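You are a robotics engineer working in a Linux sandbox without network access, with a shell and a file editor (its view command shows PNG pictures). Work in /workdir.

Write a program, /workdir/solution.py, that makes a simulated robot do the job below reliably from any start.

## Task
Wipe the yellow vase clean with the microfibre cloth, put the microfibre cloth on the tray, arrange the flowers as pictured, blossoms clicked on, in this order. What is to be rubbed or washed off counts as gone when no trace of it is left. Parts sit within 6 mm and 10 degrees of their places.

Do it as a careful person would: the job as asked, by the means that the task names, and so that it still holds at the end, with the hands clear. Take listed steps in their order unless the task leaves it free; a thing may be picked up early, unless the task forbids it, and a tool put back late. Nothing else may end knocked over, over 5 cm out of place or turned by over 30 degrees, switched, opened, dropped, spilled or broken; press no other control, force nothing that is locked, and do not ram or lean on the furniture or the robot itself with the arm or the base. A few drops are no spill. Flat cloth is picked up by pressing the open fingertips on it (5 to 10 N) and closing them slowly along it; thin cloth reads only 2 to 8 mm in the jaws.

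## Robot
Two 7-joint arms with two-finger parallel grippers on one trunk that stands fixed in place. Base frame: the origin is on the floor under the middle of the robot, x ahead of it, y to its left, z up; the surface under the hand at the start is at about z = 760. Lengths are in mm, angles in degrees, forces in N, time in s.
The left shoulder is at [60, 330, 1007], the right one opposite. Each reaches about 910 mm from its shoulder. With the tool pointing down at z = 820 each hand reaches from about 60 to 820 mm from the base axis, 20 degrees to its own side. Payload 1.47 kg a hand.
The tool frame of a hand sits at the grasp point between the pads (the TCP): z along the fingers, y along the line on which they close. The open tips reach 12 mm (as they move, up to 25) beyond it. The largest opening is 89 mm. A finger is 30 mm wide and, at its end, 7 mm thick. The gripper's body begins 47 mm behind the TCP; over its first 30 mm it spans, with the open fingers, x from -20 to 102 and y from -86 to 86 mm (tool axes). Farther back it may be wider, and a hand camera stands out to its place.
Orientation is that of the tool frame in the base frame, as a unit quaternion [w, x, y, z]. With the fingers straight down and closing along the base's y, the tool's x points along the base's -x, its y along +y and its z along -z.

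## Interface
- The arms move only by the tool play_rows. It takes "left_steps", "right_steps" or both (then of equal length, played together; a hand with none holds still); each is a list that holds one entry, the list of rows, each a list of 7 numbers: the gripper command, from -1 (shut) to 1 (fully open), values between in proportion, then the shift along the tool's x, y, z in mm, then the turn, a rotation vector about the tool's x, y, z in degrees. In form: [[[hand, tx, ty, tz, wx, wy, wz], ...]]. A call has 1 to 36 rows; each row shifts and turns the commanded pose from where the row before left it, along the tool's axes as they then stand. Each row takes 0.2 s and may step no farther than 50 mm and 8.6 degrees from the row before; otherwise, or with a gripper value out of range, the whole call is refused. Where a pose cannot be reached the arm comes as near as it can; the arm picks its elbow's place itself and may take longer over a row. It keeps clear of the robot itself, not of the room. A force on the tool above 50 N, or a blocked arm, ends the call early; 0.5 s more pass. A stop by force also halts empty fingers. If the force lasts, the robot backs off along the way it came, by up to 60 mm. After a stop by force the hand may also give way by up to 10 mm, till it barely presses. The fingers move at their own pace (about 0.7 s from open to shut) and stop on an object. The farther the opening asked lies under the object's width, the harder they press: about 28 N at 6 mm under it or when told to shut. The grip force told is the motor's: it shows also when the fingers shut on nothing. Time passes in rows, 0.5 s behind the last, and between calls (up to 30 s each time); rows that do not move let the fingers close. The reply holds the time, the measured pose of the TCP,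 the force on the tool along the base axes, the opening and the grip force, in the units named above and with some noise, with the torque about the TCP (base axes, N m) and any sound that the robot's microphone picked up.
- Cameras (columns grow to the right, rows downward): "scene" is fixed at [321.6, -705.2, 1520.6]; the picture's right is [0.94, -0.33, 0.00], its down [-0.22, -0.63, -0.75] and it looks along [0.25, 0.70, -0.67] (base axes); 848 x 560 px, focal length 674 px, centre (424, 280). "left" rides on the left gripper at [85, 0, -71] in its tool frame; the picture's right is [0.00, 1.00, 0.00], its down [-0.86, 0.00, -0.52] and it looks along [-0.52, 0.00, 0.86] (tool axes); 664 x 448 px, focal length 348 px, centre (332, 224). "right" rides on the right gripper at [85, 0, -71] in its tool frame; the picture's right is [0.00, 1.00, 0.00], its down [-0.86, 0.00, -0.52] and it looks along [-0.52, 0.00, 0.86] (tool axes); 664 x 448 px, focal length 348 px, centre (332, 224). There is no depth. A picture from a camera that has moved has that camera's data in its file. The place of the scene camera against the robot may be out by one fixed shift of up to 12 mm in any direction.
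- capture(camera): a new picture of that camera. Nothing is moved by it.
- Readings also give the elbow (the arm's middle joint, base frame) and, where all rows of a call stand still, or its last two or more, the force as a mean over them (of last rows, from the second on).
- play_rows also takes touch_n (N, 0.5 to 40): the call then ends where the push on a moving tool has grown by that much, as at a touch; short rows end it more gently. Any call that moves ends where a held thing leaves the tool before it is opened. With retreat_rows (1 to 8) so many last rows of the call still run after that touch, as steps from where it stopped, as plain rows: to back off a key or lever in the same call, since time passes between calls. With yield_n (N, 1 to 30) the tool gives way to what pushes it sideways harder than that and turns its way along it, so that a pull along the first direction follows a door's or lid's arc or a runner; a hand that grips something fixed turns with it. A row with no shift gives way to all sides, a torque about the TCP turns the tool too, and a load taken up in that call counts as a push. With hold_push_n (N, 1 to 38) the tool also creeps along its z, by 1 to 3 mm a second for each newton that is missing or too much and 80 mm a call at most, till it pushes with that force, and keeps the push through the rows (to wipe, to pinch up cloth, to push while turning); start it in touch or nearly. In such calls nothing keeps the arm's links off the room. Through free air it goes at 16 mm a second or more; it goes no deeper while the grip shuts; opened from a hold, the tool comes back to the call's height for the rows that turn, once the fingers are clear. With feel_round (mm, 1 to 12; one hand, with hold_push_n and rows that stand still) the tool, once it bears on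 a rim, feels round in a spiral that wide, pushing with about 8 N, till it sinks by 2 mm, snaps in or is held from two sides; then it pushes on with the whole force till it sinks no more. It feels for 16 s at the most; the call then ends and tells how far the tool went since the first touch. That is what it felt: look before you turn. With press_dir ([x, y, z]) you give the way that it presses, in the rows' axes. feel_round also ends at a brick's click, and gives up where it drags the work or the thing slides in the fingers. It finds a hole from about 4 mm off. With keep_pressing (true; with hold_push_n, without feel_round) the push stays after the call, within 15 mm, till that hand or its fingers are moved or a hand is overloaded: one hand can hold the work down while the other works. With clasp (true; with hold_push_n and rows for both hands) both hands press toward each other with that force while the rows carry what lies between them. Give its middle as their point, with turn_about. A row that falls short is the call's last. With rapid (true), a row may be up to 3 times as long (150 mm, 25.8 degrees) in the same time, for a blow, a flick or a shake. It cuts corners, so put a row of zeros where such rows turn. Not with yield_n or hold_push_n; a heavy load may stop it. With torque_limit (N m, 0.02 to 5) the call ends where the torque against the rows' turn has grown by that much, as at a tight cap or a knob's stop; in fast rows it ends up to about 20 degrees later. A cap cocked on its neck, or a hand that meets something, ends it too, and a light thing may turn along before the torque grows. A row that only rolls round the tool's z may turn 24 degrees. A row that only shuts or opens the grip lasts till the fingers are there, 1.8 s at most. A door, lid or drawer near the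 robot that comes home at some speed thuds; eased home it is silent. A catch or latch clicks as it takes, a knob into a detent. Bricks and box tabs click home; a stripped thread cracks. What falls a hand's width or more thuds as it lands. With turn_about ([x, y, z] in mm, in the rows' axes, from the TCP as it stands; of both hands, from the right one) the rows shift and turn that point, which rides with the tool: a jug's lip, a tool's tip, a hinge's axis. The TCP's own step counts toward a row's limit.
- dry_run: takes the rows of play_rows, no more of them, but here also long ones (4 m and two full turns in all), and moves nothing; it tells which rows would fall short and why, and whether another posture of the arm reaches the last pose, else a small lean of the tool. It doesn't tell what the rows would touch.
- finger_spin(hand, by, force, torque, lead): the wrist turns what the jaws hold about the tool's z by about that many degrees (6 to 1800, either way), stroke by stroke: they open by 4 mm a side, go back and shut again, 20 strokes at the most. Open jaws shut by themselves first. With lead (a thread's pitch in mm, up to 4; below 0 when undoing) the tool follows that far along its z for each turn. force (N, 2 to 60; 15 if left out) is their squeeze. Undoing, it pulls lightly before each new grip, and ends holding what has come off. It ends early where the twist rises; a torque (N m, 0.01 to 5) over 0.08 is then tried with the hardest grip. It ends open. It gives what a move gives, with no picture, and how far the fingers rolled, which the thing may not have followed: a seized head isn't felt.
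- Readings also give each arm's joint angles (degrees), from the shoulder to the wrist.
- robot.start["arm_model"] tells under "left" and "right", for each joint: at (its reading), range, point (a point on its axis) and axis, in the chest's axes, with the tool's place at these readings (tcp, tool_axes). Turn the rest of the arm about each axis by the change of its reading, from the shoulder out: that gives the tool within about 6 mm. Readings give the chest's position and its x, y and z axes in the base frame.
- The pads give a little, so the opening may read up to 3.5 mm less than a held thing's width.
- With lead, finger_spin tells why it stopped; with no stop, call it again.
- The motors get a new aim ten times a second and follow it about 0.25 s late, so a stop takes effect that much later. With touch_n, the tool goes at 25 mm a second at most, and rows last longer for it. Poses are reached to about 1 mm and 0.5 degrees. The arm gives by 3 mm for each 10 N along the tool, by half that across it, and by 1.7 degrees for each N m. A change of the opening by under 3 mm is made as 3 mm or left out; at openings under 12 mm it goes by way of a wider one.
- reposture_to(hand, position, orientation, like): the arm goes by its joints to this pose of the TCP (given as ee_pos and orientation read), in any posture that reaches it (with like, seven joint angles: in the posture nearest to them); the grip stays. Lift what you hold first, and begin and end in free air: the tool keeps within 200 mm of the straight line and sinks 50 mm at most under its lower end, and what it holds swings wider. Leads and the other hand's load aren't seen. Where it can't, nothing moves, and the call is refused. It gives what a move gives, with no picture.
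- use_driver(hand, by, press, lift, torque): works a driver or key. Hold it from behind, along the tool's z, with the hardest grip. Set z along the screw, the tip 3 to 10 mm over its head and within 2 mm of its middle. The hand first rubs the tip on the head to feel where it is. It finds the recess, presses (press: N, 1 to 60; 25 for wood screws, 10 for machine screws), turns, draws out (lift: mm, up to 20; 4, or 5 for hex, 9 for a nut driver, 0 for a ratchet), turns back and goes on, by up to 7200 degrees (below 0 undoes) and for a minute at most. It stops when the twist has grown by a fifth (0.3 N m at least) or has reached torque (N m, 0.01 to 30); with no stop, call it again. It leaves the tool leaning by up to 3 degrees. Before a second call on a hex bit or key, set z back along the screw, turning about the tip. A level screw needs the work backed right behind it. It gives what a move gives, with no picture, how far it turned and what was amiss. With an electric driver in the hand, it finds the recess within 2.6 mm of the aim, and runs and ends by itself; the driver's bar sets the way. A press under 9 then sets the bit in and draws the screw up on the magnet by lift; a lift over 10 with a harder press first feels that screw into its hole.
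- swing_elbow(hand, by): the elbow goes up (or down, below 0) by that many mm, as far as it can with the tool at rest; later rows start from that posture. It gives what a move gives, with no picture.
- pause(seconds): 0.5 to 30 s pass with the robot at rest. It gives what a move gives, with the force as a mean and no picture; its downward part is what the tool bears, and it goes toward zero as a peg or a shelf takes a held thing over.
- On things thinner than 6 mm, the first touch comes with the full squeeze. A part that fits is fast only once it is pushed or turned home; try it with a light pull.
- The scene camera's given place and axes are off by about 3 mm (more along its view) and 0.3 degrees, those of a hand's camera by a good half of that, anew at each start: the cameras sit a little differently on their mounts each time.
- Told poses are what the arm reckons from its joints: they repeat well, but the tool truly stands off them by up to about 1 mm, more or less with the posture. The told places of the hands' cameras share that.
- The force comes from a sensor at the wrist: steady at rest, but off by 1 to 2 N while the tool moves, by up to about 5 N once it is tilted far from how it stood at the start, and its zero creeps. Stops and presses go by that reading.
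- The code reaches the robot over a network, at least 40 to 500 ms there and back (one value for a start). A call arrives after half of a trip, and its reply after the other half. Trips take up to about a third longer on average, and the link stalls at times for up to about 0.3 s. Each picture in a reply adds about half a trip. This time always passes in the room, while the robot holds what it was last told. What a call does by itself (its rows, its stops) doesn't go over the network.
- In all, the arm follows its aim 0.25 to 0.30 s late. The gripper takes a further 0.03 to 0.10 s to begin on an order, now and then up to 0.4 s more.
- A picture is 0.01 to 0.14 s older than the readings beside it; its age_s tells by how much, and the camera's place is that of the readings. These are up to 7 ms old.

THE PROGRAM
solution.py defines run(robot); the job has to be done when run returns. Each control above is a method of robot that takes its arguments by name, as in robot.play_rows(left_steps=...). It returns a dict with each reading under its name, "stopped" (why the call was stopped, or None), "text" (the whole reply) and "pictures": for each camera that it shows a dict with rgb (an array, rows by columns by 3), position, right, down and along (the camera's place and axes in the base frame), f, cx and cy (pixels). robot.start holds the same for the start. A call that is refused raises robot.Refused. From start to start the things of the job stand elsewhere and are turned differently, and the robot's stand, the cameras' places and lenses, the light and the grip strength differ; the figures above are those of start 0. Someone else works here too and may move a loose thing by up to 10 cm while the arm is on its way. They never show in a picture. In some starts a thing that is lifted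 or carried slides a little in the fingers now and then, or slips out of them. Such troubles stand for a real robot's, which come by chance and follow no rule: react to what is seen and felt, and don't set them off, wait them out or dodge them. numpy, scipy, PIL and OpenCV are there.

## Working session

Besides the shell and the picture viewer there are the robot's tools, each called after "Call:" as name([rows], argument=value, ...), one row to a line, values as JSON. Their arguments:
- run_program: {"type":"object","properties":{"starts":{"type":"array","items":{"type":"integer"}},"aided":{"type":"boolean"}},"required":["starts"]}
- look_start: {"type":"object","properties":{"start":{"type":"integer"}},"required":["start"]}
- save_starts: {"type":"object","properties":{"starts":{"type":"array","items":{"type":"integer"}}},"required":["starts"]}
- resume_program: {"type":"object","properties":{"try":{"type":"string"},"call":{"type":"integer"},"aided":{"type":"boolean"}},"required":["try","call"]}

Start 0 reads:
time_s: 0.0
left_ee_pos: [351.0, 173.0, 1120.0]
left_orientation: [0.0, 0.001, 1.0, 0.001]
left_wrist_force: [0.0, 0.0, 0.0]
left_moment: [0.0, 0.0, 0.0]
left_grip_width: 88.8
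left_gripper_force: 0.1
left_joint angles: [63.8, -31.2, -24.6, 117.4, -12.5, 91.5, -138.1]
left_elbow: [31.1, 438.9, 1282.0]
right_ee_pos: [368.3, -132.6, 1147.7]
right_orientation: [-0.001, 0.001, 1.0, -0.001]
right_wrist_force: [0.0, 0.0, 0.0]
right_moment: [0.0, 0.0, 0.0]
right_grip_width: 88.8
right_gripper_force: 0.0
right_joint angles: [58.2, -20.9, -19.4, 106.6, -6.8, 93.3, -140.3]
right_elbow: [43.9, -389.1, 1298.1]
chest position: [-0.0, -0.0, 1007.1]
chest axes: [[1.0, -0.0002, 0.0], [0.0002, 1.0, 0.0], [0.0, 0.0, 1.0]]
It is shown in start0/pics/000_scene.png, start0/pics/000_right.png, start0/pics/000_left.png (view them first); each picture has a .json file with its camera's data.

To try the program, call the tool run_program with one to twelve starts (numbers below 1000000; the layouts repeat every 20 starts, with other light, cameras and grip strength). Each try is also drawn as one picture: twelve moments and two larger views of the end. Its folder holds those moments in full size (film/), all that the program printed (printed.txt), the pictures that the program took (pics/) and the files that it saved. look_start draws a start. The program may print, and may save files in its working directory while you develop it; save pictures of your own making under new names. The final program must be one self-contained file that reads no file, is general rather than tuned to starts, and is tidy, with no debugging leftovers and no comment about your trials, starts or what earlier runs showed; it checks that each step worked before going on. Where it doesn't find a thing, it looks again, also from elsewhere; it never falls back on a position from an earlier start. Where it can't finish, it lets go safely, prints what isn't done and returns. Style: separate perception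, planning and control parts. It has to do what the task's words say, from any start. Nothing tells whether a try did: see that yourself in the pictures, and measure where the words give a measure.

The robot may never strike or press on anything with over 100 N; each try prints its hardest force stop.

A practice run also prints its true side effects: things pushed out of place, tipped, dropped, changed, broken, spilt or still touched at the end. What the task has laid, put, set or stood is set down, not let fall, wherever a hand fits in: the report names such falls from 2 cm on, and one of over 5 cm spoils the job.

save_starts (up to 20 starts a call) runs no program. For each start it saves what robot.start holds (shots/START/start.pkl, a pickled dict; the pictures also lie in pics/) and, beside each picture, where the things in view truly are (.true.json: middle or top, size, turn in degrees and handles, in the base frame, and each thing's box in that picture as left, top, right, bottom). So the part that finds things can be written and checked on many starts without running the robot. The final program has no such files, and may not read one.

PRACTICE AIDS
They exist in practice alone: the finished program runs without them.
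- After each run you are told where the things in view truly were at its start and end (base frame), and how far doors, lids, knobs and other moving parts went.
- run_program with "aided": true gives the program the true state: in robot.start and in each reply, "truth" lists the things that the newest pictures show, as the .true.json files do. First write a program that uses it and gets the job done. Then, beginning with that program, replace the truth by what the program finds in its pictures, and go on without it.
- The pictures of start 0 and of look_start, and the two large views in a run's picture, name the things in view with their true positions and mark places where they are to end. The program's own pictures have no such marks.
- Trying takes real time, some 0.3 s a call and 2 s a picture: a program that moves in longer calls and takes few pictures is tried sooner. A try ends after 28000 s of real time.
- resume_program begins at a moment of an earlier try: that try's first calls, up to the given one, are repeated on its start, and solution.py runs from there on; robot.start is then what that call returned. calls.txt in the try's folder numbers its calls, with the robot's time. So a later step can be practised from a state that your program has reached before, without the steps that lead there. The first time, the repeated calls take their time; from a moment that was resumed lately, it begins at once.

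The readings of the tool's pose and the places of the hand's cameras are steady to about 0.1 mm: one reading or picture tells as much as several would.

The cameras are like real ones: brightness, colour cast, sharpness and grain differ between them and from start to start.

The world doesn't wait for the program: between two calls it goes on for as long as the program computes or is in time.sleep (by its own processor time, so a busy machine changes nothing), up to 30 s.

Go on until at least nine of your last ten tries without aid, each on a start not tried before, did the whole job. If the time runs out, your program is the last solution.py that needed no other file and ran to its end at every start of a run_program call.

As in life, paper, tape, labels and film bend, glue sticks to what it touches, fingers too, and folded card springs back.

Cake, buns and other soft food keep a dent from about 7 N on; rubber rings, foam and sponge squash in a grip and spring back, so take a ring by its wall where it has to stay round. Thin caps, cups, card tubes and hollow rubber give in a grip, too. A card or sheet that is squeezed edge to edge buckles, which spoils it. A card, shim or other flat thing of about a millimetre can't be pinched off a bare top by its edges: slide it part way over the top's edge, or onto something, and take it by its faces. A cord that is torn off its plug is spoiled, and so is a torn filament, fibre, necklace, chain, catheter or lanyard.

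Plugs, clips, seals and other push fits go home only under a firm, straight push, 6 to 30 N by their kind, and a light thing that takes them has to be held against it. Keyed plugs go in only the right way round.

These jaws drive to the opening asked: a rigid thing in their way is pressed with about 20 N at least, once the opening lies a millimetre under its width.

```bash
cd /workdir; ls -laR . | head -50; cat start0/pics/*.json; nproc; free -g; python3 -V
```

```text
.:
total 16
drwxr-xr-x  4 agent agent 4096 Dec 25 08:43 .
drwxr-xr-x 22 root  root  4096 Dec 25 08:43 ..
drwxr-xr-x  2 agent agent 4096 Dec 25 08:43 pics
drwxr-xr-x  3 agent agent 4096 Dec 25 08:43 start0

./pics:
total 8
drwxr-xr-x 2 agent agent 4096 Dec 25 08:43 .
drwxr-xr-x 4 agent agent 4096 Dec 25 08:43 ..

./start0:
total 12
drwxr-xr-x 3 agent agent 4096 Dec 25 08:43 .
drwxr-xr-x 4 agent agent 4096 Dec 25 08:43 ..
drwxr-xr-x 2 agent agent 4096 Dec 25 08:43 pics

./start0/pics:
total 1484
drwxr-xr-x 2 agent agent   4096 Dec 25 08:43 .
drwxr-xr-x 3 agent agent   4096 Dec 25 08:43 ..
-rw-r--r-- 1 agent agent    192 Jan  1  1970 000_left.json
-rw-r--r-- 1 agent agent 366580 Jan  1  1970 000_left.png
-rw-r--r-- 1 agent agent    195 Jan  1  1970 000_right.json
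-rw-r--r-- 1 agent agent 475190 Jan  1  1970 000_right.png
-rw-r--r-- 1 agent agent    195 Jan  1  1970 000_scene.json
-rw-r--r-- 1 agent agent 648418 Jan  1  1970 000_scene.png
{"position": [265.8, 171.9, 1190.9], "right": [0.0003, 1.0, 0.0015], "down": [0.8552, -0.001, 0.5183], "along": [0.5183, 0.0011, -0.8552], "f": 347.9, "cx": 332.0, "cy": 224.0, "age_s": 0.034}{"position": [283.2, -131.5, 1217.9], "right": [-0.0004, 1.0, -0.001], "down": [0.8561, 0.0008, 0.5168], "along": [0.5168, -0.0007, -0.8561], "f": 347.9, "cx": 332.0, "cy": 224.0, "age_s": 0.034}{"position": [321.6, -705.2, 1520.6], "right": [0.9433, -0.3319, 0.0], "down": [-0.221, -0.6282, -0.746], "along": [0.2476, 0.7037, -0.6659], "f": 673.5, "cx": 424.0, "cy": 280.0, "age_s": 0.036}2
               total        used        free      shared  buff/cache   available
Mem:               3           0           3           0           0           3
Swap:              0           0           0
Python 3.13.15
```

View /workdir/start0/pics/000_scene.png

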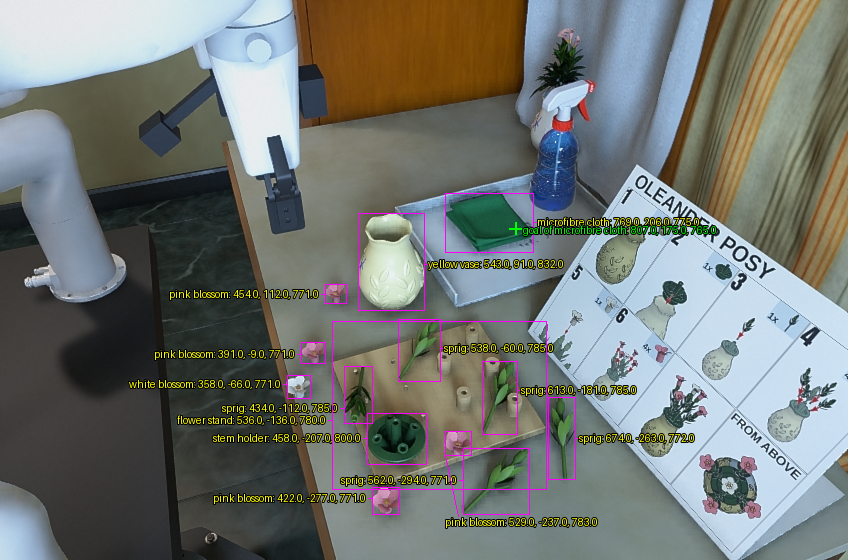

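View /workdir/start0/pics/000_right.png

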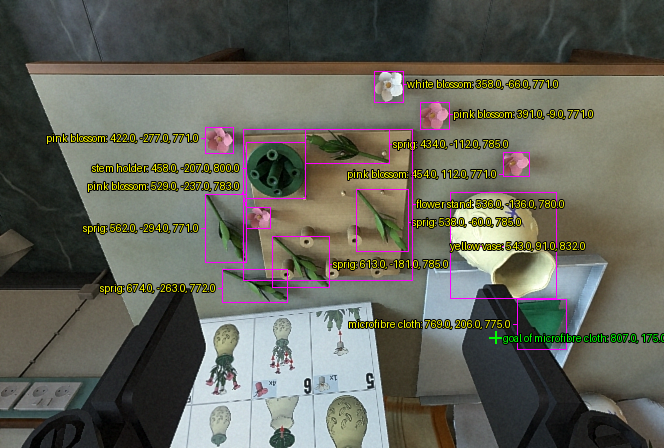

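View /workdir/start0/pics/000_left.png

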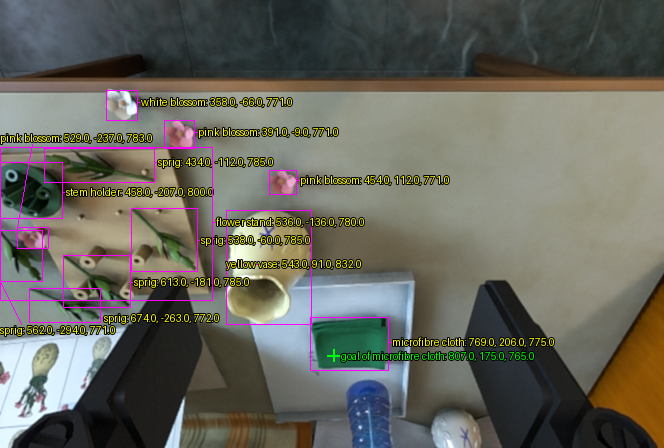

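Call:
save_starts(starts=[0,1,2,3,4,5,6,7,8,9,10,11,12,13,14,15,16,17,18,19])

```text
shots/0: start.pkl, pics/000_scene.true.json, pics/000_right.true.json, pics/000_left.true.json
shots/1: start.pkl, pics/000_scene.true.json, pics/000_right.true.json, pics/000_left.true.json
shots/2: start.pkl, pics/000_scene.true.json, pics/000_right.true.json, pics/000_left.true.json
shots/3: start.pkl, pics/000_scene.true.json, pics/000_right.true.json, pics/000_left.true.json
shots/4: start.pkl, pics/000_scene.true.json, pics/000_right.true.json, pics/000_left.true.json
shots/5: start.pkl, pics/000_scene.true.json, pics/000_right.true.json, pics/000_left.true.json
shots/6: start.pkl, pics/000_scene.true.json, pics/000_right.true.json, pics/000_left.true.json
shots/7: start.pkl, pics/000_scene.true.json, pics/000_right.true.json, pics/000_left.true.json
shots/8: start.pkl, pics/000_scene.true.json, pics/000_right.true.json, pics/000_left.true.json
shots/9: start.pkl, pics/000_scene.true.json, pics/000_right.true.json, pics/000_left.true.json
shots/10: start.pkl, pics/000_scene.true.json, pics/000_right.true.json, pics/000_left.true.json
shots/11: start.pkl, pics/000_scene.true.json, pics/000_right.true.json, pics/000_left.true.json
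shots/12: start.pkl, pics/000_scene.true.json, pics/000_right.true.json, pics/000_left.true.json
shots/13: start.pkl, pics/000_scene.true.json, pics/000_right.true.json, pics/000_left.true.json
shots/14: start.pkl, pics/000_scene.true.json, pics/000_right.true.json, pics/000_left.true.json
shots/15: start.pkl, pics/000_scene.true.json, pics/000_right.true.json, pics/000_left.true.json
shots/16: start.pkl, pics/000_scene.true.json, pics/000_right.true.json, pics/000_left.true.json
shots/17: start.pkl, pics/000_scene.true.json, pics/000_right.true.json, pics/000_left.true.json
shots/18: start.pkl, pics/000_scene.true.json, pics/000_right.true.json, pics/000_left.true.json
shots/19: start.pkl, pics/000_scene.true.json, pics/000_right.true.json, pics/000_left.true.json
```

```bash
cd /workdir; ls -la shots/0 shots/0/pics; cat shots/0/pics/000_scene.true.json; python3 -c "
import pickle
s=pickle.load(open('shots/0/start.pkl','rb'))
for k,v in s.items():
    if k=='pictures':
        for c,p in v.items(): print(c,{a:(b if a!='rgb' else b.shape) for a,b in p.items()})
    else: print(k,':',v)
"; pip list 2>/dev/null
```

```text
shots/0:
total 3152
drwxr-xr-x  3 agent agent    4096 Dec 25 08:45 .
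drwxr-xr-x 22 agent agent    4096 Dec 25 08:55 ..
drwxr-xr-x  2 agent agent    4096 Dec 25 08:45 pics
-rw-r--r--  1 agent agent 3214157 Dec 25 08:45 start.pkl

shots/0/pics:
total 1496
drwxr-xr-x 2 agent agent   4096 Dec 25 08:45 .
drwxr-xr-x 3 agent agent   4096 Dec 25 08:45 ..
-rw-r--r-- 1 agent agent    192 Jan  1  1970 000_left.json
-rw-r--r-- 1 agent agent 357721 Jan  1  1970 000_left.png
-rw-r--r-- 1 agent agent   2620 Jan  1  1970 000_left.true.json
-rw-r--r-- 1 agent agent    195 Jan  1  1970 000_right.json
-rw-r--r-- 1 agent agent 476095 Jan  1  1970 000_right.png
-rw-r--r-- 1 agent agent   2662 Jan  1  1970 000_right.true.json
-rw-r--r-- 1 agent agent    195 Jan  1  1970 000_scene.json
-rw-r--r-- 1 agent agent 655807 Jan  1  1970 000_scene.png
-rw-r--r-- 1 agent agent   2663 Jan  1  1970 000_scene.true.json
{"time_s": 0.0, "things": [{"name": "microfibre cloth", "centre": [769.0, 206.0, 775.0], "corners": [[829.0, 148.0, 768.0], [823.0, 271.0, 777.0], [699.0, 253.0, 780.0], [716.0, 139.0, 785.0]], "top_z": 791.0, "own_corners": [[709.0, 265.0, 768.0], [707.0, 256.0, 774.0], [699.0, 253.0, 780.0], [715.0, 266.0, 785.0]], "lies_open": 0.27, "box": [445, 193, 533, 252]}, {"name": "yellow vase", "centre": [543.0, 91.0, 832.0], "size": [106.0, 103.0, 144.0], "yaw": -90.0, "tilt": 0, "foot_top_z": [760.0, 904.0], "box": [358, 213, 424, 310]}, {"name": "tray", "top": [807.0, 175.0, 765.0], "size": [262.0, 355.0], "yaw": -86.0}, {"name": "stem holder", "centre": [458.0, -207.0, 800.0], "size": [76.0, 76.0, 56.0], "yaw": -88.0, "tilt": 0, "foot_top_z": [772.0, 828.0], "box": [367, 413, 426, 464]}, {"name": "sprig", "centre": [434.0, -112.0, 785.0], "size": [37.0, 36.0, 118.0], "yaw": -21.0, "tilt": 79, "foot_top_z": [755.0, 815.0], "box": [344, 366, 372, 423]}, {"name":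 "sprig", "centre": [613.0, -181.0, 785.0], "size": [37.0, 36.0, 118.0], "yaw": 136.0, "tilt": 79, "foot_top_z": [755.0, 815.0], "box": [482, 361, 517, 434]}, {"name": "sprig", "centre": [674.0, -263.0, 772.0], "size": [37.0, 36.0, 118.0], "yaw": -21.0, "tilt": 81, "foot_top_z": [740.0, 804.0], "box": [548, 397, 575, 479]}, {"name": "sprig", "centre": [562.0, -294.0, 771.0], "size": [37.0, 36.0, 118.0], "yaw": 105.0, "tilt": 81, "foot_top_z": [736.0, 805.0], "box": [463, 448, 529, 514]}, {"name": "sprig", "centre": [538.0, -60.0, 785.0], "size": [37.0, 36.0, 118.0], "yaw": 130.0, "tilt": 79, "foot_top_z": [755.0, 815.0], "box": [398, 319, 440, 381]}, {"name": "white blossom", "centre": [358.0, -66.0, 771.0], "size": [32.0, 33.0, 23.0], "yaw": -10.0, "tilt": 0, "foot_top_z": [760.0, 783.0], "box": [287, 375, 310, 398]}, {"name": "pink blossom", "centre": [454.0, 112.0, 771.0], "size": [32.0, 33.0, 23.0], "yaw": 100.0, "tilt": 0, "foot_top_z": [760.0, 783.0], "box": [325, 284, 346, 303]}, {"name": "pink blossom", "centre": [422.0, -277.0, 771.0], "size": [32.0, 33.0, 23.0], "yaw": 89.0, "tilt": 0, "foot_top_z": [760.0, 783.0], "box": [372, 487, 399, 514]}, {"name": "pink blossom", "centre": [391.0, -9.0, 771.0], "size": [32.0, 33.0, 23.0], "yaw": -115.0, "tilt": 0, "foot_top_z": [760.0, 783.0], "box": [301, 342, 325, 363]}, {"name": "pink blossom", "centre": [529.0, -237.0, 783.0], "size": [32.0, 33.0, 23.0], "yaw": -179.0, "tilt": 0, "foot_top_z": [772.0, 795.0], "box": [445, 431, 471, 455]}, {"name": "flower stand", "centre": [536.0, -136.0, 780.0], "size": [220.0, 240.0, 40.0], "yaw": -88.0, "tilt": 0, "foot_top_z": [760.0, 800.0], "box": [332, 321, 546, 489]}]}stopped : None
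text : time_s: 0.0
left_ee_pos: [351.0, 173.0, 1120.0]
left_orientation: [0.0, 0.001, 1.0, 0.001]
left_wrist_force: [0.0, 0.0, 0.0]
left_moment: [0.0, 0.0, 0.0]
left_grip_width: 88.8
left_gripper_force: 0.1
left_joint angles: [63.8, -31.2, -24.6, 117.4, -12.5, 91.5, -138.1]
left_elbow: [31.1, 438.9, 1282.0]
right_ee_pos: [368.3, -132.6, 1147.7]
right_orientation: [-0.001, 0.001, 1.0, -0.001]
right_wrist_force: [0.0, 0.0, 0.0]
right_moment: [0.0, 0.0, 0.0]
right_grip_width: 88.8
right_gripper_force: 0.0
right_joint angles: [58.2, -20.9, -19.4, 106.6, -6.8, 93.3, -140.3]
right_elbow: [43.9, -389.1, 1298.1]
chest position: [-0.0, -0.0, 1007.1]
chest axes: [[1.0, -0.0002, 0.0], [0.0002, 1.0, 0.0], [0.0, 0.0, 1.0]]
time_s : 0.0
left_ee_pos : [351.0, 173.0, 1120.0]
left_orientation : [0.0, 0.001, 1.0, 0.001]
left_wrist_force : [0.0, 0.0, 0.0]
left_moment : [0.0, 0.0, 0.0]
left_grip_width : 88.8
left_gripper_force : 0.1
left_joint angles : [63.8, -31.2, -24.6, 117.4, -12.5, 91.5, -138.1]
left_elbow : [31.1, 438.9, 1282.0]
right_ee_pos : [368.3, -132.6, 1147.7]
right_orientation : [-0.001, 0.001, 1.0, -0.001]
right_wrist_force : [0.0, 0.0, 0.0]
right_moment : [0.0, 0.0, 0.0]
right_grip_width : 88.8
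right_gripper_force : 0.0
right_joint angles : [58.2, -20.9, -19.4, 106.6, -6.8, 93.3, -140.3]
right_elbow : [43.9, -389.1, 1298.1]
chest position : [-0.0, -0.0, 1007.1]
chest axes : [[1.0, -0.0002, 0.0], [0.0002, 1.0, 0.0], [0.0, 0.0, 1.0]]
scene {'position': array([ 321.6, -705.2, 1520.6]), 'right': array([ 0.9433, -0.3319,  0.    ]), 'down': array([-0.221 , -0.6282, -0.746 ]), 'along': array([ 0.2476,  0.7037, -0.6659]), 'f': 673.5, 'cx': 424.0, 'cy': 280.0, 'age_s': 0.036, 'rgb': (560, 848, 3)}
right {'position': array([ 283.2, -131.5, 1217.9]), 'right': array([-4.e-04,  1.e+00, -1.e-03]), 'down': array([8.561e-01, 8.000e-04, 5.168e-01]), 'along': array([ 5.168e-01, -7.000e-04, -8.561e-01]), 'f': 347.9, 'cx': 332.0, 'cy': 224.0, 'age_s': 0.034, 'rgb': (448, 664, 3)}
left {'position': array([ 265.8,  171.9, 1190.9]), 'right': array([3.0e-04, 1.0e+00, 1.5e-03]), 'down': array([ 0.8552, -0.001 ,  0.5183]), 'along': array([ 0.5183,  0.0011, -0.8552]), 'f': 347.9, 'cx': 332.0, 'cy': 224.0, 'age_s': 0.034, 'rgb': (448, 664, 3)}
arm_model : {'left': {'at': [63.77, -31.24, -24.58, 117.36, -12.54, 91.53, -138.06], 'range': [[-175.0, 175.0], [-116.0, 118.0], [-175.0, 175.0], [-3.0, 181.0], [-175.0, 175.0], [-95.0, 178.0], [-175.0, 175.0]], 'point': [[60.0, 330.0, 0.0], [60.0, 330.0, 0.0], [-7.2, 466.3, 250.5], [30.5, 439.3, 275.3], [294.4, 223.6, 359.8], [294.4, 223.6, 359.8], [350.8, 172.8, 262.7]], 'axis': [[0.0, 0.0, -1.0], [0.897, 0.442, 0.0], [0.2292, -0.4652, -0.855], [0.6585, 0.721, -0.2157], [-0.742, 0.6699, -0.0259], [0.6701, 0.7423, 0.0013], [-0.0003, -0.0015, 1.0]], 'slides': [False, False, False, False, False, False, False], 'tcp': [350.9, 173.1, 112.9], 'tool_axes': [[-1.0, 0.0023, -0.0003], [0.0023, 1.0, 0.0015], [0.0003, 0.0015, -1.0]]}, 'right': {'at': [58.21,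 -20.94, -19.4, 106.57, -6.84, 93.32, -140.31], 'range': [[-175.0, 175.0], [-116.0, 118.0], [-175.0, 175.0], [-3.0, 181.0], [-175.0, 175.0], [-95.0, 178.0], [-175.0, 175.0]], 'point': [[60.0, -330.0, 0.0], [60.0, -330.0, 0.0], [4.8, -419.0, 273.7], [44.0, -388.9, 291.3], [310.0, -180.7, 387.6], [310.0, -180.7, 387.6], [368.4, -132.4, 290.5]], 'axis': [[0.0, 0.0, 1.0], [-0.85, 0.5268, 0.0], [-0.1882, -0.3037, 0.934], [-0.6383, 0.7606, 0.1187], [0.7691, 0.6366, 0.0566], [-0.6376, 0.7704, -0.0002], [-0.0009, -0.001, -1.0]], 'slides': [False, False, False, False, False, False, False], 'tcp': [368.3, -132.5, 140.7], 'tool_axes': [[-1.0, 0.0014, 0.0009], [0.0014, 1.0, -0.001], [-0.0009, -0.001, -1.0]]}}
```

```bash
cd /workdir; python3 -c "
import numpy, scipy, PIL, cv2; print(numpy.__version__, scipy.__version__, PIL.__version__, cv2.__version__)
import importlib
for m in ['torch','sklearn','matplotlib','numba','mujoco','skimage']:
    try: importlib.import_module(m); print(m,'ok')
    except Exception as e: print(m,'no')
"; which gcc g++ cc clang
mkdir -p v; python3 -c "
from PIL import Image
im=Image.open('shots/0/pics/000_scene.png')
im.crop((510,150,848,560)).resize((1352,1640),Image.LANCZOS).save('v/a.png')
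im.crop((270,190,600,530)).resize((1320,1360),Image.LANCZOS).save('v/b.png')
"
```

```text
2.3.5 1.16.1 12.3.0 4.12.0
torch no
sklearn no
matplotlib no
numba no
mujoco ok
skimage nowhich: no gcc in (/usr/local/sbin:/usr/local/bin:/usr/sbin:/usr/bin:/sbin:/bin)
which: no g++ in (/usr/local/sbin:/usr/local/bin:/usr/sbin:/usr/bin:/sbin:/bin)
which: no cc in (/usr/local/sbin:/usr/local/bin:/usr/sbin:/usr/bin:/sbin:/bin)
which: no clang in (/usr/local/sbin:/usr/local/bin:/usr/sbin:/usr/bin:/sbin:/bin)
```

View /workdir/v/a.png

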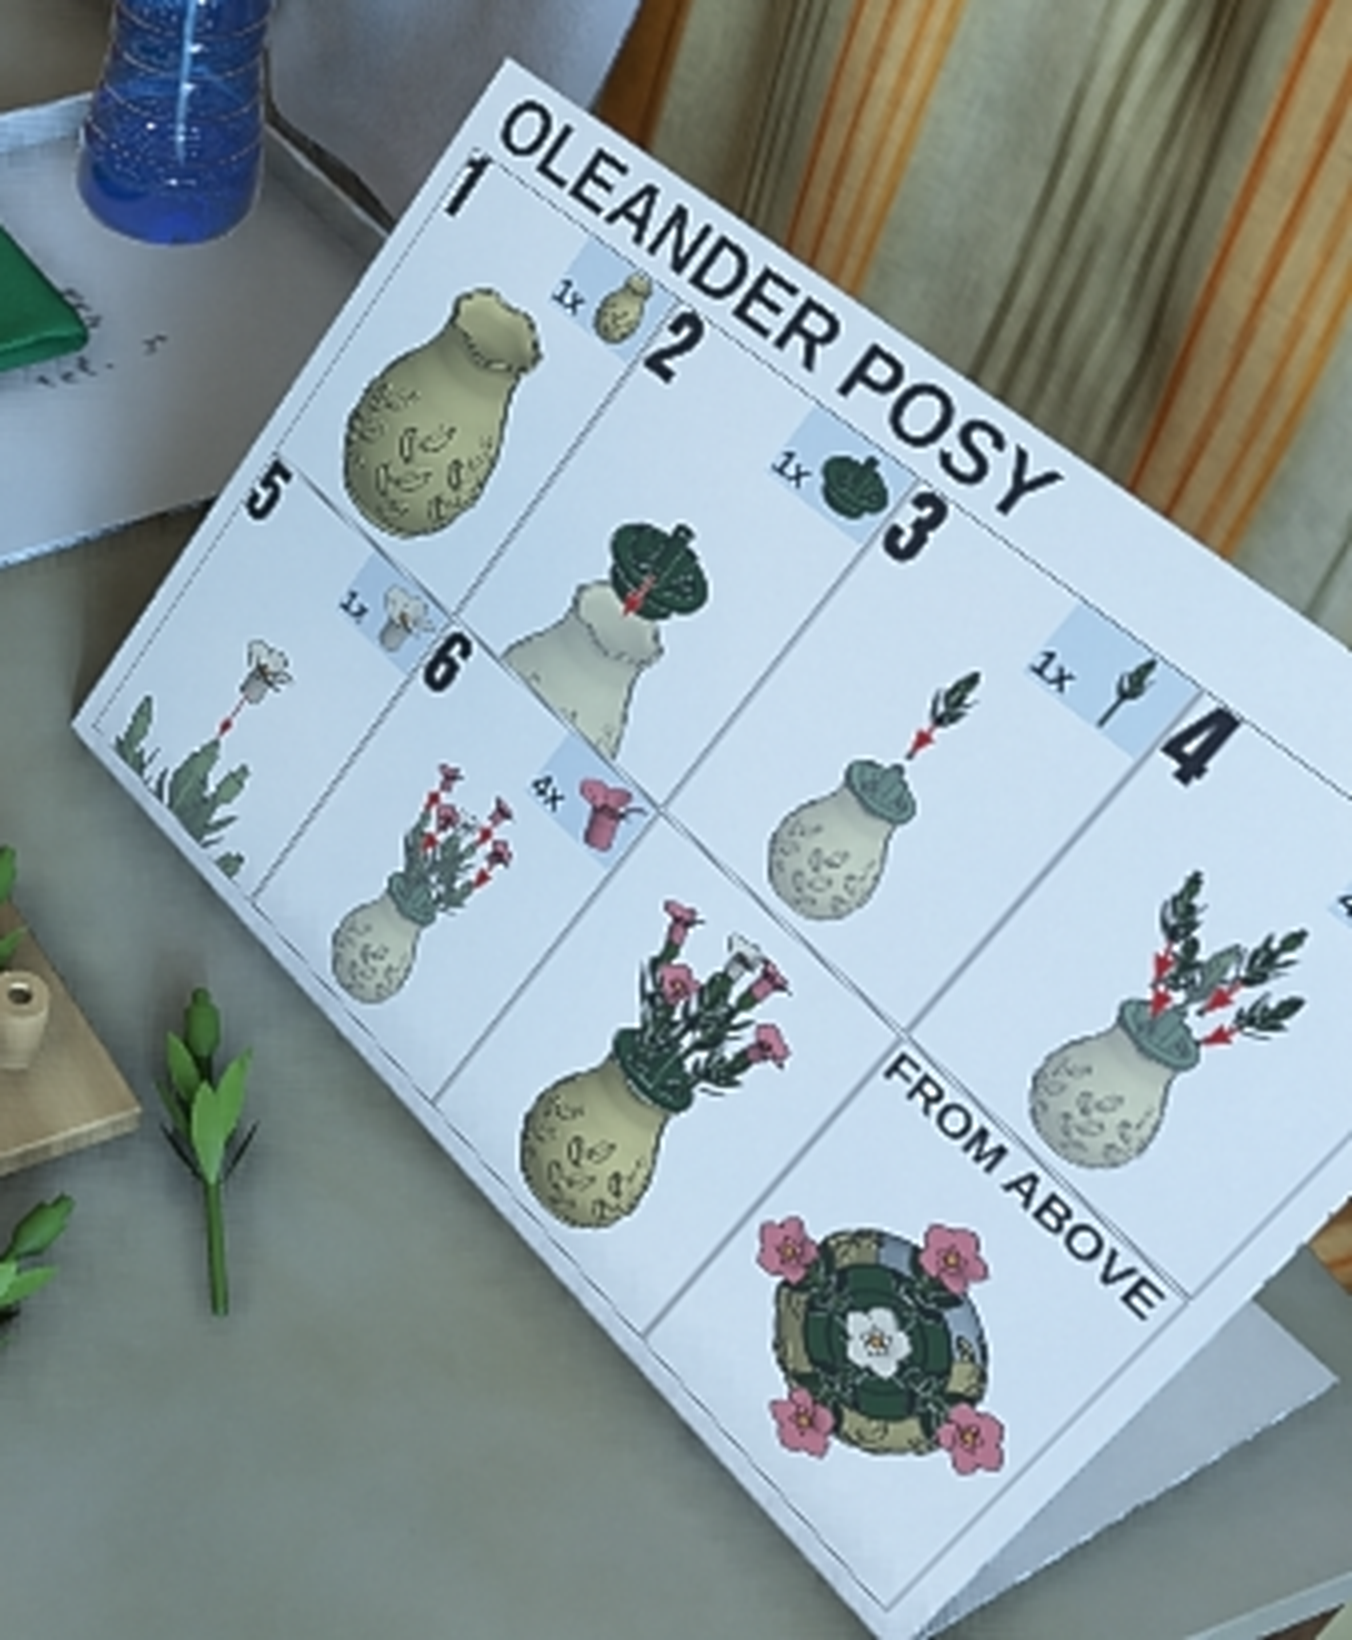

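View /workdir/v/b.png

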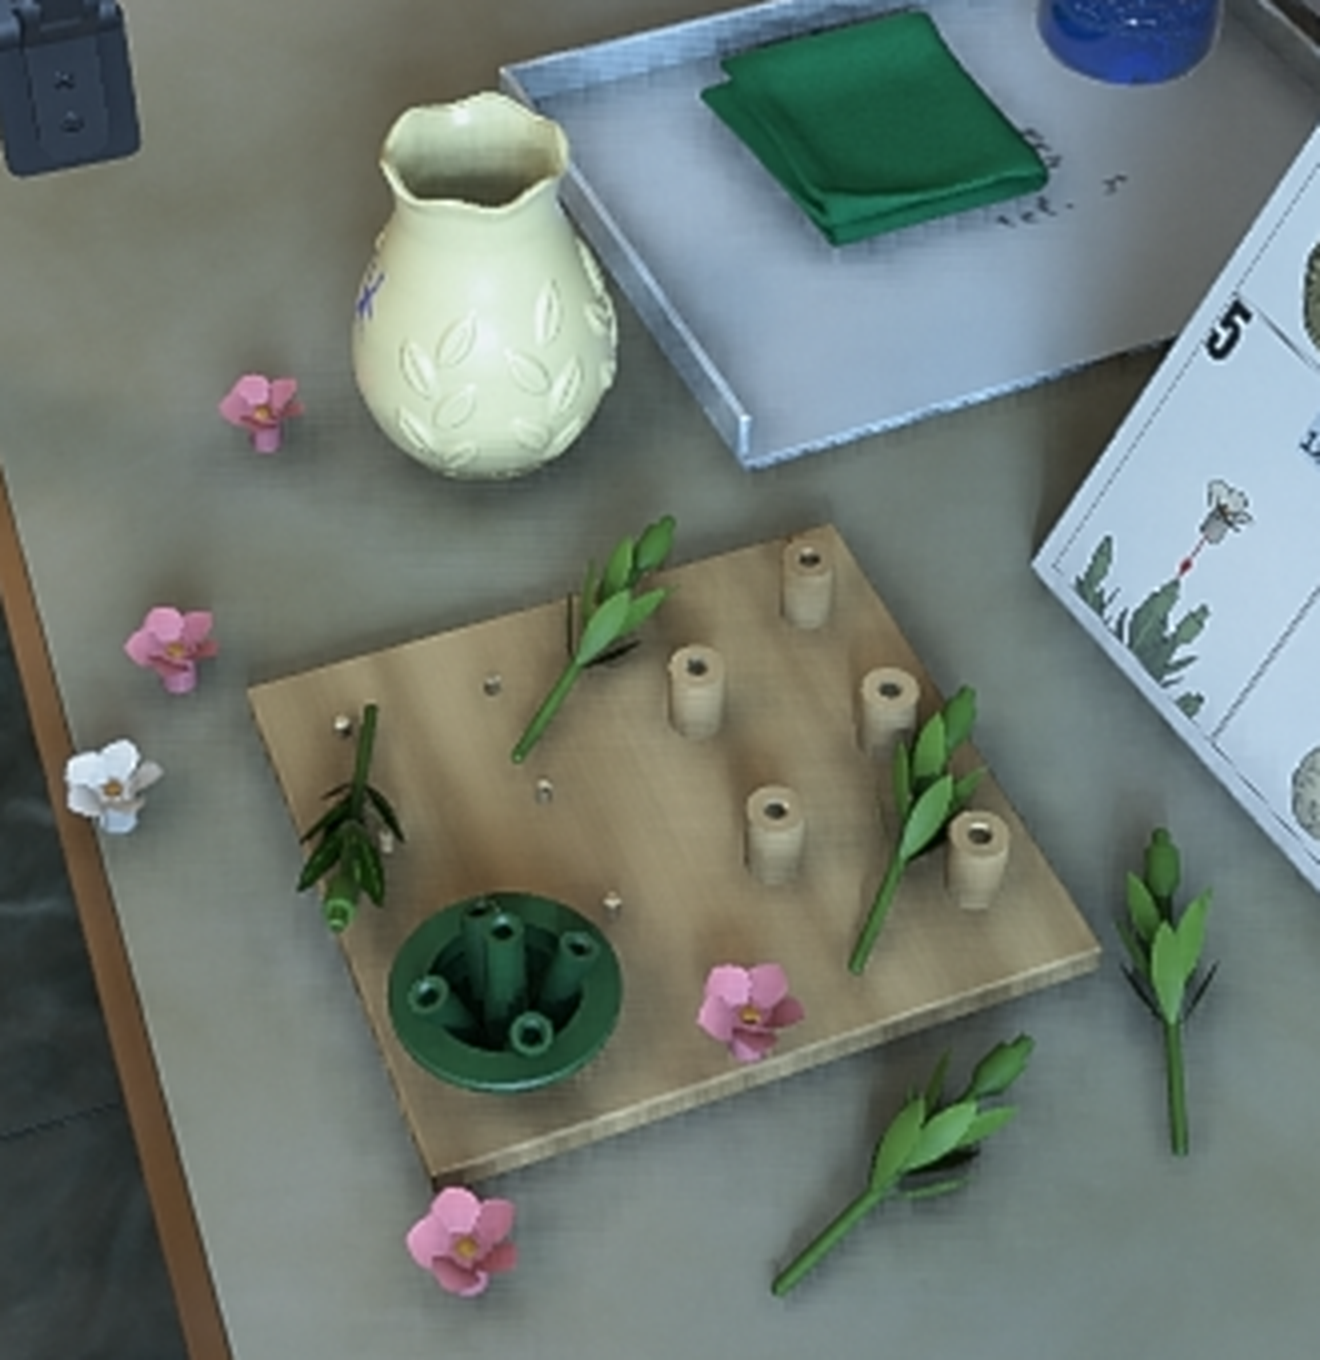

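```bash
cd /workdir; python3 -c "
from PIL import Image, ImageDraw
for g in range(5):
    W=Image.new('RGB',(848*2,560*2))
    for i in range(4):
        s=g*4+i
        im=Image.open(f'shots/{s}/pics/000_scene.png').convert('RGB')
        ImageDraw.Draw(im).text((5,5),str(s),fill=(255,0,0),font_size=30)
        W.paste(im,((i%2)*848,(i//2)*560))
    W.save(f'v/g{g}.jpg',quality=90)
"
python3 -c "
import json,pickle
for s in range(20):
    th={}
    seen=set()
    st=pickle.load(open(f'shots/{s}/start.pkl','rb'))
    print('---',s, st['left_ee_pos'],st['right_ee_pos'],st['chest position'], st['pictures']['scene']['position'])
    for c in ['scene','right','left']:
        for t in json.load(open(f'shots/{s}/pics/000_{c}.true.json'))['things']:
            k=(t['name'],tuple(t.get('centre',t.get('top'))))
            if k in seen: continue
            seen.add(k)
            if 'blossom' in t['name'] or 'sprig' in t['name']:
                th.setdefault(t['name'],[]).append(tuple(int(x) for x in k[1])+(t['tilt'],))
            else: print('  ',t['name'],[int(x) for x in k[1]],t.get('size'),t.get('yaw'),t.get('tilt'),end=';')
    print()
    for k,v in th.items(): print('  ',k,*v)
" | cut -c1-420
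```

```text
--- 0 [351.0, 173.0, 1120.0] [368.3, -132.6, 1147.7] [-0.0, -0.0, 1007.1] [ 321.6 -705.2 1520.6]
   microfibre cloth [769, 206, 775] None None None;   yellow vase [543, 91, 832] [106.0, 103.0, 144.0] -90.0 0;   tray [807, 175, 765] [262.0, 355.0] -86.0 None;   stem holder [458, -207, 800] [76.0, 76.0, 56.0] -88.0 0;   flower stand [536, -136, 780] [220.0, 240.0, 40.0] -88.0 0;
   sprig (434, -112, 785, 79) (613, -181, 785, 79) (674, -263, 772, 81) (562, -294, 771, 81) (538, -60, 785, 79)
   white blossom (358, -66, 771, 0)
   pink blossom (454, 112, 771, 0) (422, -277, 771, 0) (391, -9, 771, 0) (529, -237, 783, 0)
--- 1 [343.1, 310.3, 1142.3] [390.1, -38.6, 1051.4] [-0.2, 0.2, 1007.0] [  43.3 -894.7 1652.4]
   microfibre cloth [770, 241, 775] None None None;   yellow vase [541, 154, 832] [106.0, 103.0, 144.0] -95.0 0;   tray [805, 206, 765] [262.0, 355.0] -92.0 None;   stem holder [458, -224, 794] [76.0, 76.0, 56.0] -99.0 18;   flower stand [540, -90, 780] [220.0, 240.0, 40.0] -90.0 0;
   sprig (529, -32, 785, 79) (650, -123, 788, 64) (678, -225, 771, 81) (631, -228, 774, 78) (414, 61, 782, 109)
   white blossom (453, -10, 783, 0)
   pink blossom (559, 33, 771, 68) (429, 109, 771, 0) (380, -109, 771, 0) (367, 46, 771, 0)
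--- 2 [343.8, 309.1, 1117.1] [492.7, -22.8, 1082.1] [0.2, 0.1, 1007.0] [ 121.8 -816.4 1186.1]
   microfibre cloth [678, 249, 775] None None None;   yellow vase [432, 212, 832] [106.0, 103.0, 144.0] -101.0 0;   tray [714, 215, 765] [262.0, 355.0] -90.0 None;   stem holder [284, -107, 788] [76.0, 76.0, 56.0] 51.0 0;   flower stand [440, -40, 780] [220.0, 240.0, 40.0] -90.0 0;   oleander posy leaflet [724, -176, 893] [420.0, 193.0, 265.0] -91.0 0;
   sprig (318, 85, 776, 82) (398, -182, 777, 88) (571, -174, 771, 81) (554, 173, 788, 109) (424, -179, 791, 114)
   white blossom (297, 2, 769, 69)
   pink blossom (269, 58, 769, 69) (431, -71, 783, 0) (292, 150, 771, 0) (500, -30, 783, 0)
--- 3 [372.3, 122.1, 1121.6] [383.3, -259.9, 1062.6] [-0.2, 0.0, 1007.0] [ 290.2 -789.4 1583.2]
   microfibre cloth [707, 73, 775] None None None;   yellow vase [469, 7, 832] [106.0, 103.0, 144.0] -78.0 0;   tray [743, 39, 765] [262.0, 355.0] -90.0 None;   stem holder [394, -324, 800] [76.0, 76.0, 56.0] 106.0 0;   flower stand [490, -240, 780] [220.0, 240.0, 40.0] -90.0 0;
   sprig (532, -133, 793, 96) (505, -439, 773, 81) (617, -109, 775, 79) (472, -307, 785, 79) (368, -69, 772, 81)
   white blossom (522, -125, 772, 5)
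   pink blossom (373, 2, 771, 68) (325, -143, 771, 0) (538, -240, 783, 0) (448, -365, 771, 68)
--- 4 [385.7, 66.6, 1086.0] [403.2, -226.9, 1077.8] [-0.1, -0.1, 1006.9] [  90.4 -977.8 1319.9]
   microfibre cloth [628, 49, 775] None None None;   yellow vase [365, 13, 832] [106.0, 103.0, 144.0] -89.0 0;   tray [664, 15, 765] [262.0, 355.0] -90.0 None;   stem holder [241, -333, 788] [76.0, 76.0, 56.0] 3.0 0;   flower stand [390, -240, 780] [220.0, 240.0, 40.0] -90.0 0;   oleander posy leaflet [702, -359, 893] [420.0, 193.0, 265.0] -95.0 0;
   sprig (436, -174, 785, 79) (497, -441, 783, 109) (511, -275, 780, 73) (269, -196, 780, 71) (346, -245, 783, 81)
   white blossom (254, -250, 771, 0)
   pink blossom (297, -83, 771, 0) (408, -86, 771, 0) (351, -93, 771, 0) (338, -378, 771, 0)
--- 5 [357.5, 293.6, 1130.3] [388.8, -48.4, 1057.5] [0.1, 0.2, 1007.1] [ 306.5 -601.7 1591.7]
   microfibre cloth [718, 266, 775] None None None;   yellow vase [488, 224, 832] [106.0, 103.0, 144.0] -88.0 0;   tray [753, 231, 765] [262.0, 355.0] -92.0 None;   stem holder [324, -120, 788] [76.0, 76.0, 56.0] -66.0 0;   flower stand [490, -40, 780] [220.0, 240.0, 40.0] -90.0 0;
   sprig (523, -67, 831, 8) (630, 24, 773, 79) (646, -54, 772, 81) (318, 136, 772, 81) (463, -156, 777, 87)
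   white blossom (425, -61, 783, 0)
   pink blossom (317, -3, 771, 0) (523, 104, 771, 0) (435, 52, 783, 0) (359, 58, 771, 0)
--- 6 [369.5, 129.0, 1117.3] [371.8, -123.2, 1137.2] [-0.2, 0.1, 1007.1] [ 260.5 -795.1 1524.7]
   microfibre cloth [728, 99, 775] None None None;   yellow vase [496, 46, 832] [106.0, 103.0, 144.0] -86.0 0;   tray [764, 65, 765] [262.0, 355.0] -90.0 None;   stem holder [414, -319, 794] [76.0, 76.0, 56.0] -12.0 22;   flower stand [490, -190, 780] [220.0, 240.0, 40.0] -90.0 0;
   sprig (418, 145, 773, 81) (623, -201, 783, 109) (578, -281, 781, 76) (468, -150, 783, 81) (545, -315, 773, 81)
   white blossom (336, -96, 771, 0)
   pink blossom (539, -61, 771, 0) (404, 75, 771, 0) (355, 6, 771, 0) (312, -197, 771, 0)
--- 7 [320.2, 225.3, 1142.0] [378.6, -98.8, 1140.2] [0.1, -0.0, 1006.9] [ -109.3 -1022.8  1559.8]
   microfibre cloth [663, 159, 775] None None None;   yellow vase [430, 121, 832] [106.0, 103.0, 144.0] -91.0 0;   tray [699, 125, 765] [262.0, 355.0] -90.0 None;   stem holder [322, -171, 800] [76.0, 76.0, 56.0] 89.0 0;   flower stand [440, -140, 780] [220.0, 240.0, 40.0] -90.0 0;
   sprig (529, -53, 796, 114) (599, -105, 772, 81) (603, -225, 773, 79) (403, -325, 771, 81) (468, -209, 785, 79)
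   white blossom (486, -296, 771, 0)
   pink blossom (400, -174, 783, 0) (333, 114, 771, 0) (345, -47, 783, 0) (352, 27, 771, 0)
--- 8 [395.4, 241.6, 1108.3] [386.6, -62.3, 1077.4] [-0.1, -0.1, 1007.2] [  58.    99.7 2161.4]
   microfibre cloth [611, 212, 775] None None None;   yellow vase [375, 127, 832] [106.0, 103.0, 144.0] -95.0 0;   tray [646, 179, 765] [262.0, 355.0] -91.0 None;   stem holder [228, -204, 788] [76.0, 76.0, 56.0] 81.0 0;   flower stand [390, -90, 780] [220.0, 240.0, 40.0] -90.0 0;   spray head [760, 238, 890] [81.0, 36.0, 232.0] -179.0 0;
   sprig (232, -121, 775, 79) (482, -127, 794, 109) (465, -60, 784, 81) (391, -64, 792, 102) (442, -276, 773, 81)
   white blossom (313, -232, 771, 0)
   pink blossom (445, -244, 771, 0) (331, -151, 783, 0) (349, -53, 783, 0) (207, 0, 771, 0)
--- 9 [339.3, 314.6, 1116.1] [382.5, -83.2, 1112.0] [-0.1, 0.2, 1007.0] [  98.1 -736.9 1431.8]
   microfibre cloth [628, 199, 775] None None None;   yellow vase [382, 163, 832] [106.0, 103.0, 144.0] -89.0 0;   tray [664, 165, 765] [262.0, 355.0] -90.0 None;   stem holder [227, -148, 788] [76.0, 76.0, 56.0] -103.0 0;   flower stand [390, -90, 780] [220.0, 240.0, 40.0] -90.0 0;   oleander posy leaflet [687, -220, 893] [420.0, 193.0, 265.0] -86.0 0;
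   sprig (264, 71, 773, 81) (560, -51, 776, 77) (482, -245, 773, 81) (286, -217, 773, 81) (369, -244, 771, 81)
   white blossom (360, -267, 769, 69)
   pink blossom (421, -83, 783, 0) (329, -19, 783, 0) (263, 20, 771, 0) (443, 57, 771, 0)
--- 10 [410.0, 215.8, 1055.6] [376.1, -108.2, 1096.5] [0.1, -0.1, 1007.0] [   96.8 -1351.6  1836. ]
   microfibre cloth [728, 199, 775] None None None;   yellow vase [502, 141, 832] [106.0, 103.0, 144.0] -87.0 0;   tray [764, 165, 765] [262.0, 355.0] -90.0 None;   stem holder [405, -250, 788] [76.0, 76.0, 56.0] 29.0 0;   flower stand [490, -90, 780] [220.0, 240.0, 40.0] -90.0 0;
   sprig (328, 17, 772, 81) (590, -127, 780, 73) (586, -181, 785, 79) (558, 45, 777, 88) (300, -133, 773, 79)
   white blossom (399, 116, 771, 0)
   pink blossom (453, -71, 783, 0) (341, -187, 771, 68) (528, -224, 771, 0) (619, -16, 771, 0)
--- 11 [363.2, 286.7, 1122.2] [384.1, -76.4, 1151.9] [0.0, -0.1, 1007.1] [  -50.3 -1276.3  1756.4]
   microfibre cloth [762, 284, 775] None None None;   yellow vase [538, 211, 832] [106.0, 103.0, 144.0] -94.0 0;   tray [797, 249, 765] [262.0, 355.0] -92.0 None;   stem holder [396, -150, 794] [76.0, 76.0, 56.0] 73.0 18;   flower stand [540, -40, 780] [220.0, 240.0, 40.0] -90.0 0;
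   sprig (437, 81, 776, 87) (585, -99, 784, 81) (632, -10, 796, 109) (637, 91, 777, 87) (707, 1, 772, 81)
   white blossom (382, -25, 771, 0)
   pink blossom (499, 66, 783, 0) (530, -186, 771, 0) (531, -127, 783, 0) (581, -32, 783, 0)
--- 12 [424.6, 184.2, 1055.4] [368.4, -133.5, 1117.9] [-0.1, 0.1, 1007.0] [  -60.2 -1131.9  2128.9]
   microfibre cloth [778, 49, 775] None None None;   yellow vase [554, 5, 832] [106.0, 103.0, 144.0] -86.0 0;   tray [814, 15, 765] [262.0, 355.0] -90.0 None;   stem holder [476, -411, 788] [76.0, 76.0, 56.0] -157.0 0;   flower stand [540, -240, 780] [220.0, 240.0, 40.0] -90.0 0;
   sprig (532, -385, 775, 79) (651, -222, 785, 81) (717, -370, 773, 81) (567, -305, 785, 79) (390, -111, 773, 81)
   white blossom (384, -232, 771, 0)
   pink blossom (457, -280, 783, 0) (422, -15, 771, 0) (598, -252, 783, 0) (355, -142, 771, 68)
--- 13 [384.6, 256.7, 1071.9] [371.2, -124.1, 1114.7] [-0.0, 0.2, 1007.2] [-178.3  666.9 2273.4]
   microfibre cloth [717, 183, 775] None None None;   yellow vase [475, 91, 832] [106.0, 103.0, 144.0] -93.0 0;   tray [751, 147, 765] [262.0, 355.0] -95.0 None;   stem holder [433, -273, 795] [76.0, 76.0, 56.0] -148.0 26;   flower stand [487, -147, 780] [220.0, 240.0, 40.0] -90.0 0;
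   sprig (316, -156, 773, 79) (580, -116, 783, 81) (626, -91, 779, 74) (291, -87, 770, 79) (439, -15, 773, 81)
   white blossom (381, 76, 771, 0)
   pink blossom (310, -221, 771, 0) (380, -173, 783, 0) (520, -223, 783, 0) (502, -25, 771, 0)
--- 14 [360.9, 152.0, 1136.6] [439.6, -145.2, 1051.5] [-0.0, -0.1, 1006.9] [ -16.1  -64.3 2122.7]
   microfibre cloth [660, 183, 775] None None None;   yellow vase [430, 84, 832] [106.0, 103.0, 144.0] -104.0 0;   tray [697, 152, 765] [262.0, 355.0] -88.0 None;   stem holder [279, -215, 788] [76.0, 76.0, 56.0] 101.0 0;   flower stand [440, -140, 780] [220.0, 240.0, 40.0] -90.0 0;   oleander posy leaflet [763, -265, 893] [420.0, 193.0, 265.0] -95.0 0;
   sprig (342, -6, 771, 81) (529, -174, 785, 79) (540, -330, 771, 81) (472, -168, 831, 7) (434, -302, 771, 81)
   white blossom (315, 79, 771, 0)
   pink blossom (300, -102, 771, 0) (369, -98, 783, 0) (471, -20, 771, 0) (276, 2, 771, 0)
--- 15 [384.2, 70.5, 1139.3] [403.9, -349.0, 1049.3] [-0.2, 0.2, 1007.0] [ -92.2 -890.5 1848.6]
   microfibre cloth [628, 49, 775] None None None;   yellow vase [383, -27, 832] [106.0, 103.0, 144.0] -79.0 0;   tray [664, 15, 765] [262.0, 355.0] -90.0 None;   stem holder [211, -315, 788] [76.0, 76.0, 56.0] 157.0 0;   flower stand [377, -259, 780] [220.0, 240.0, 40.0] -89.0 0;   oleander posy leaflet [716, -351, 893] [420.0, 193.0, 265.0] -92.0 0;   spray head [777, 76, 890] [81.0, 36.0, 232.0] -178.0 0;
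   sprig (292, -310, 785, 79) (565, -358, 771, 81) (503, -345, 776, 87) (408, -169, 781, 76) (310, -247, 785, 79)
   white blossom (254, -44, 771, 0)
   pink blossom (539, -155, 771, 0) (207, -201, 771, 0) (342, -413, 771, 0)
--- 16 [381.6, 261.6, 1066.3] [384.7, -73.2, 1073.2] [0.1, 0.1, 1007.0] [ 287.1 -724.2 1478.7]
   microfibre cloth [660, 216, 775] None None None;   yellow vase [433, 135, 832] [106.0, 103.0, 144.0] -83.0 0;   tray [697, 184, 765] [262.0, 355.0] -87.0 None;   stem holder [290, -218, 788] [76.0, 76.0, 56.0] 73.0 0;   flower stand [440, -90, 780] [220.0, 240.0, 40.0] -90.0 0;   spray head [807, 251, 890] [81.0, 36.0, 232.0] -175.0 0;
   sprig (528, -19, 831, 3) (528, -89, 831, 3) (595, -89, 773, 81) (477, -36, 785, 79) (447, -289, 773, 81)
   white blossom (461, -179, 783, 0)
   pink blossom (406, 39, 771, 0) (286, 15, 771, 0) (331, 78, 771, 0) (268, -76, 771, 0)
--- 17 [368.0, 132.8, 1127.4] [400.4, -231.9, 1059.4] [0.0, 0.1, 1007.2] [ 181.1 -878.8 1438.2]
   microfibre cloth [628, 99, 775] None None None;   yellow vase [382, 59, 832] [106.0, 103.0, 144.0] -94.0 0;   tray [664, 65, 765] [262.0, 355.0] -90.0 None;   stem holder [255, -46, 788] [76.0, 76.0, 56.0] -142.0 0;   flower stand [390, -190, 780] [220.0, 240.0, 40.0] -90.0 0;   oleander posy leaflet [705, -310, 893] [420.0, 193.0, 265.0] -90.0 0;
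   sprig (394, -287, 785, 79) (584, -308, 772, 81) (578, -166, 773, 79) (278, -260, 782, 73) (339, -235, 785, 79)
   white blossom (218, -136, 771, 0)
   pink blossom (440, -46, 771, 0) (428, -359, 771, 0) (359, -60, 771, 0) (369, -343, 771, 0)
--- 18 [421.8, 190.4, 1052.0] [353.9, -167.3, 1146.5] [0.0, 0.0, 1006.9] [ 276.9 -791.6 1548.6]
   microfibre cloth [678, 99, 775] None None None;   yellow vase [436, 50, 832] [106.0, 103.0, 144.0] -91.0 0;   tray [714, 65, 765] [262.0, 355.0] -90.0 None;   stem holder [406, -271, 800] [76.0, 76.0, 56.0] 66.0 0;   flower stand [440, -190, 780] [220.0, 240.0, 40.0] -90.0 0;   spray head [827, 126, 890] [81.0, 36.0, 232.0] -178.0 0;
   sprig (621, -132, 773, 81) (535, -218, 781, 76) (510, -299, 780, 73) (267, -219, 772, 81) (285, -61, 773, 81)
   white blossom (278, -307, 771, 0)
   pink blossom (353, -104, 783, 0) (471, -66, 771, 0) (261, -163, 771, 0) (401, -359, 771, 0)
--- 19 [426.2, 420.1, 1064.8] [461.7, -27.2, 1113.3] [0.1, -0.2, 1007.0] [ 197.1 -784.  1190.1]
   microfibre cloth [660, 269, 775] None None None;   yellow vase [427, 227, 832] [106.0, 103.0, 144.0] -103.0 0;   tray [697, 237, 765] [262.0, 355.0] -87.0 None;   stem holder [392, -117, 800] [76.0, 76.0, 56.0] 171.0 0;   flower stand [440, -40, 780] [220.0, 240.0, 40.0] -90.0 0;   spray head [807, 304, 890] [81.0, 36.0, 232.0] -175.0 0;
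   sprig (328, -10, 784, 69) (608, 10, 772, 81) (574, -170, 771, 81) (283, 81, 772, 81) (375, -238, 773, 81)
   white blossom (432, 45, 783, 0)
   pink blossom (279, -168, 771, 0) (405, -22, 783, 0) (496, 40, 783, 0) (281, -113, 771, 0)
```

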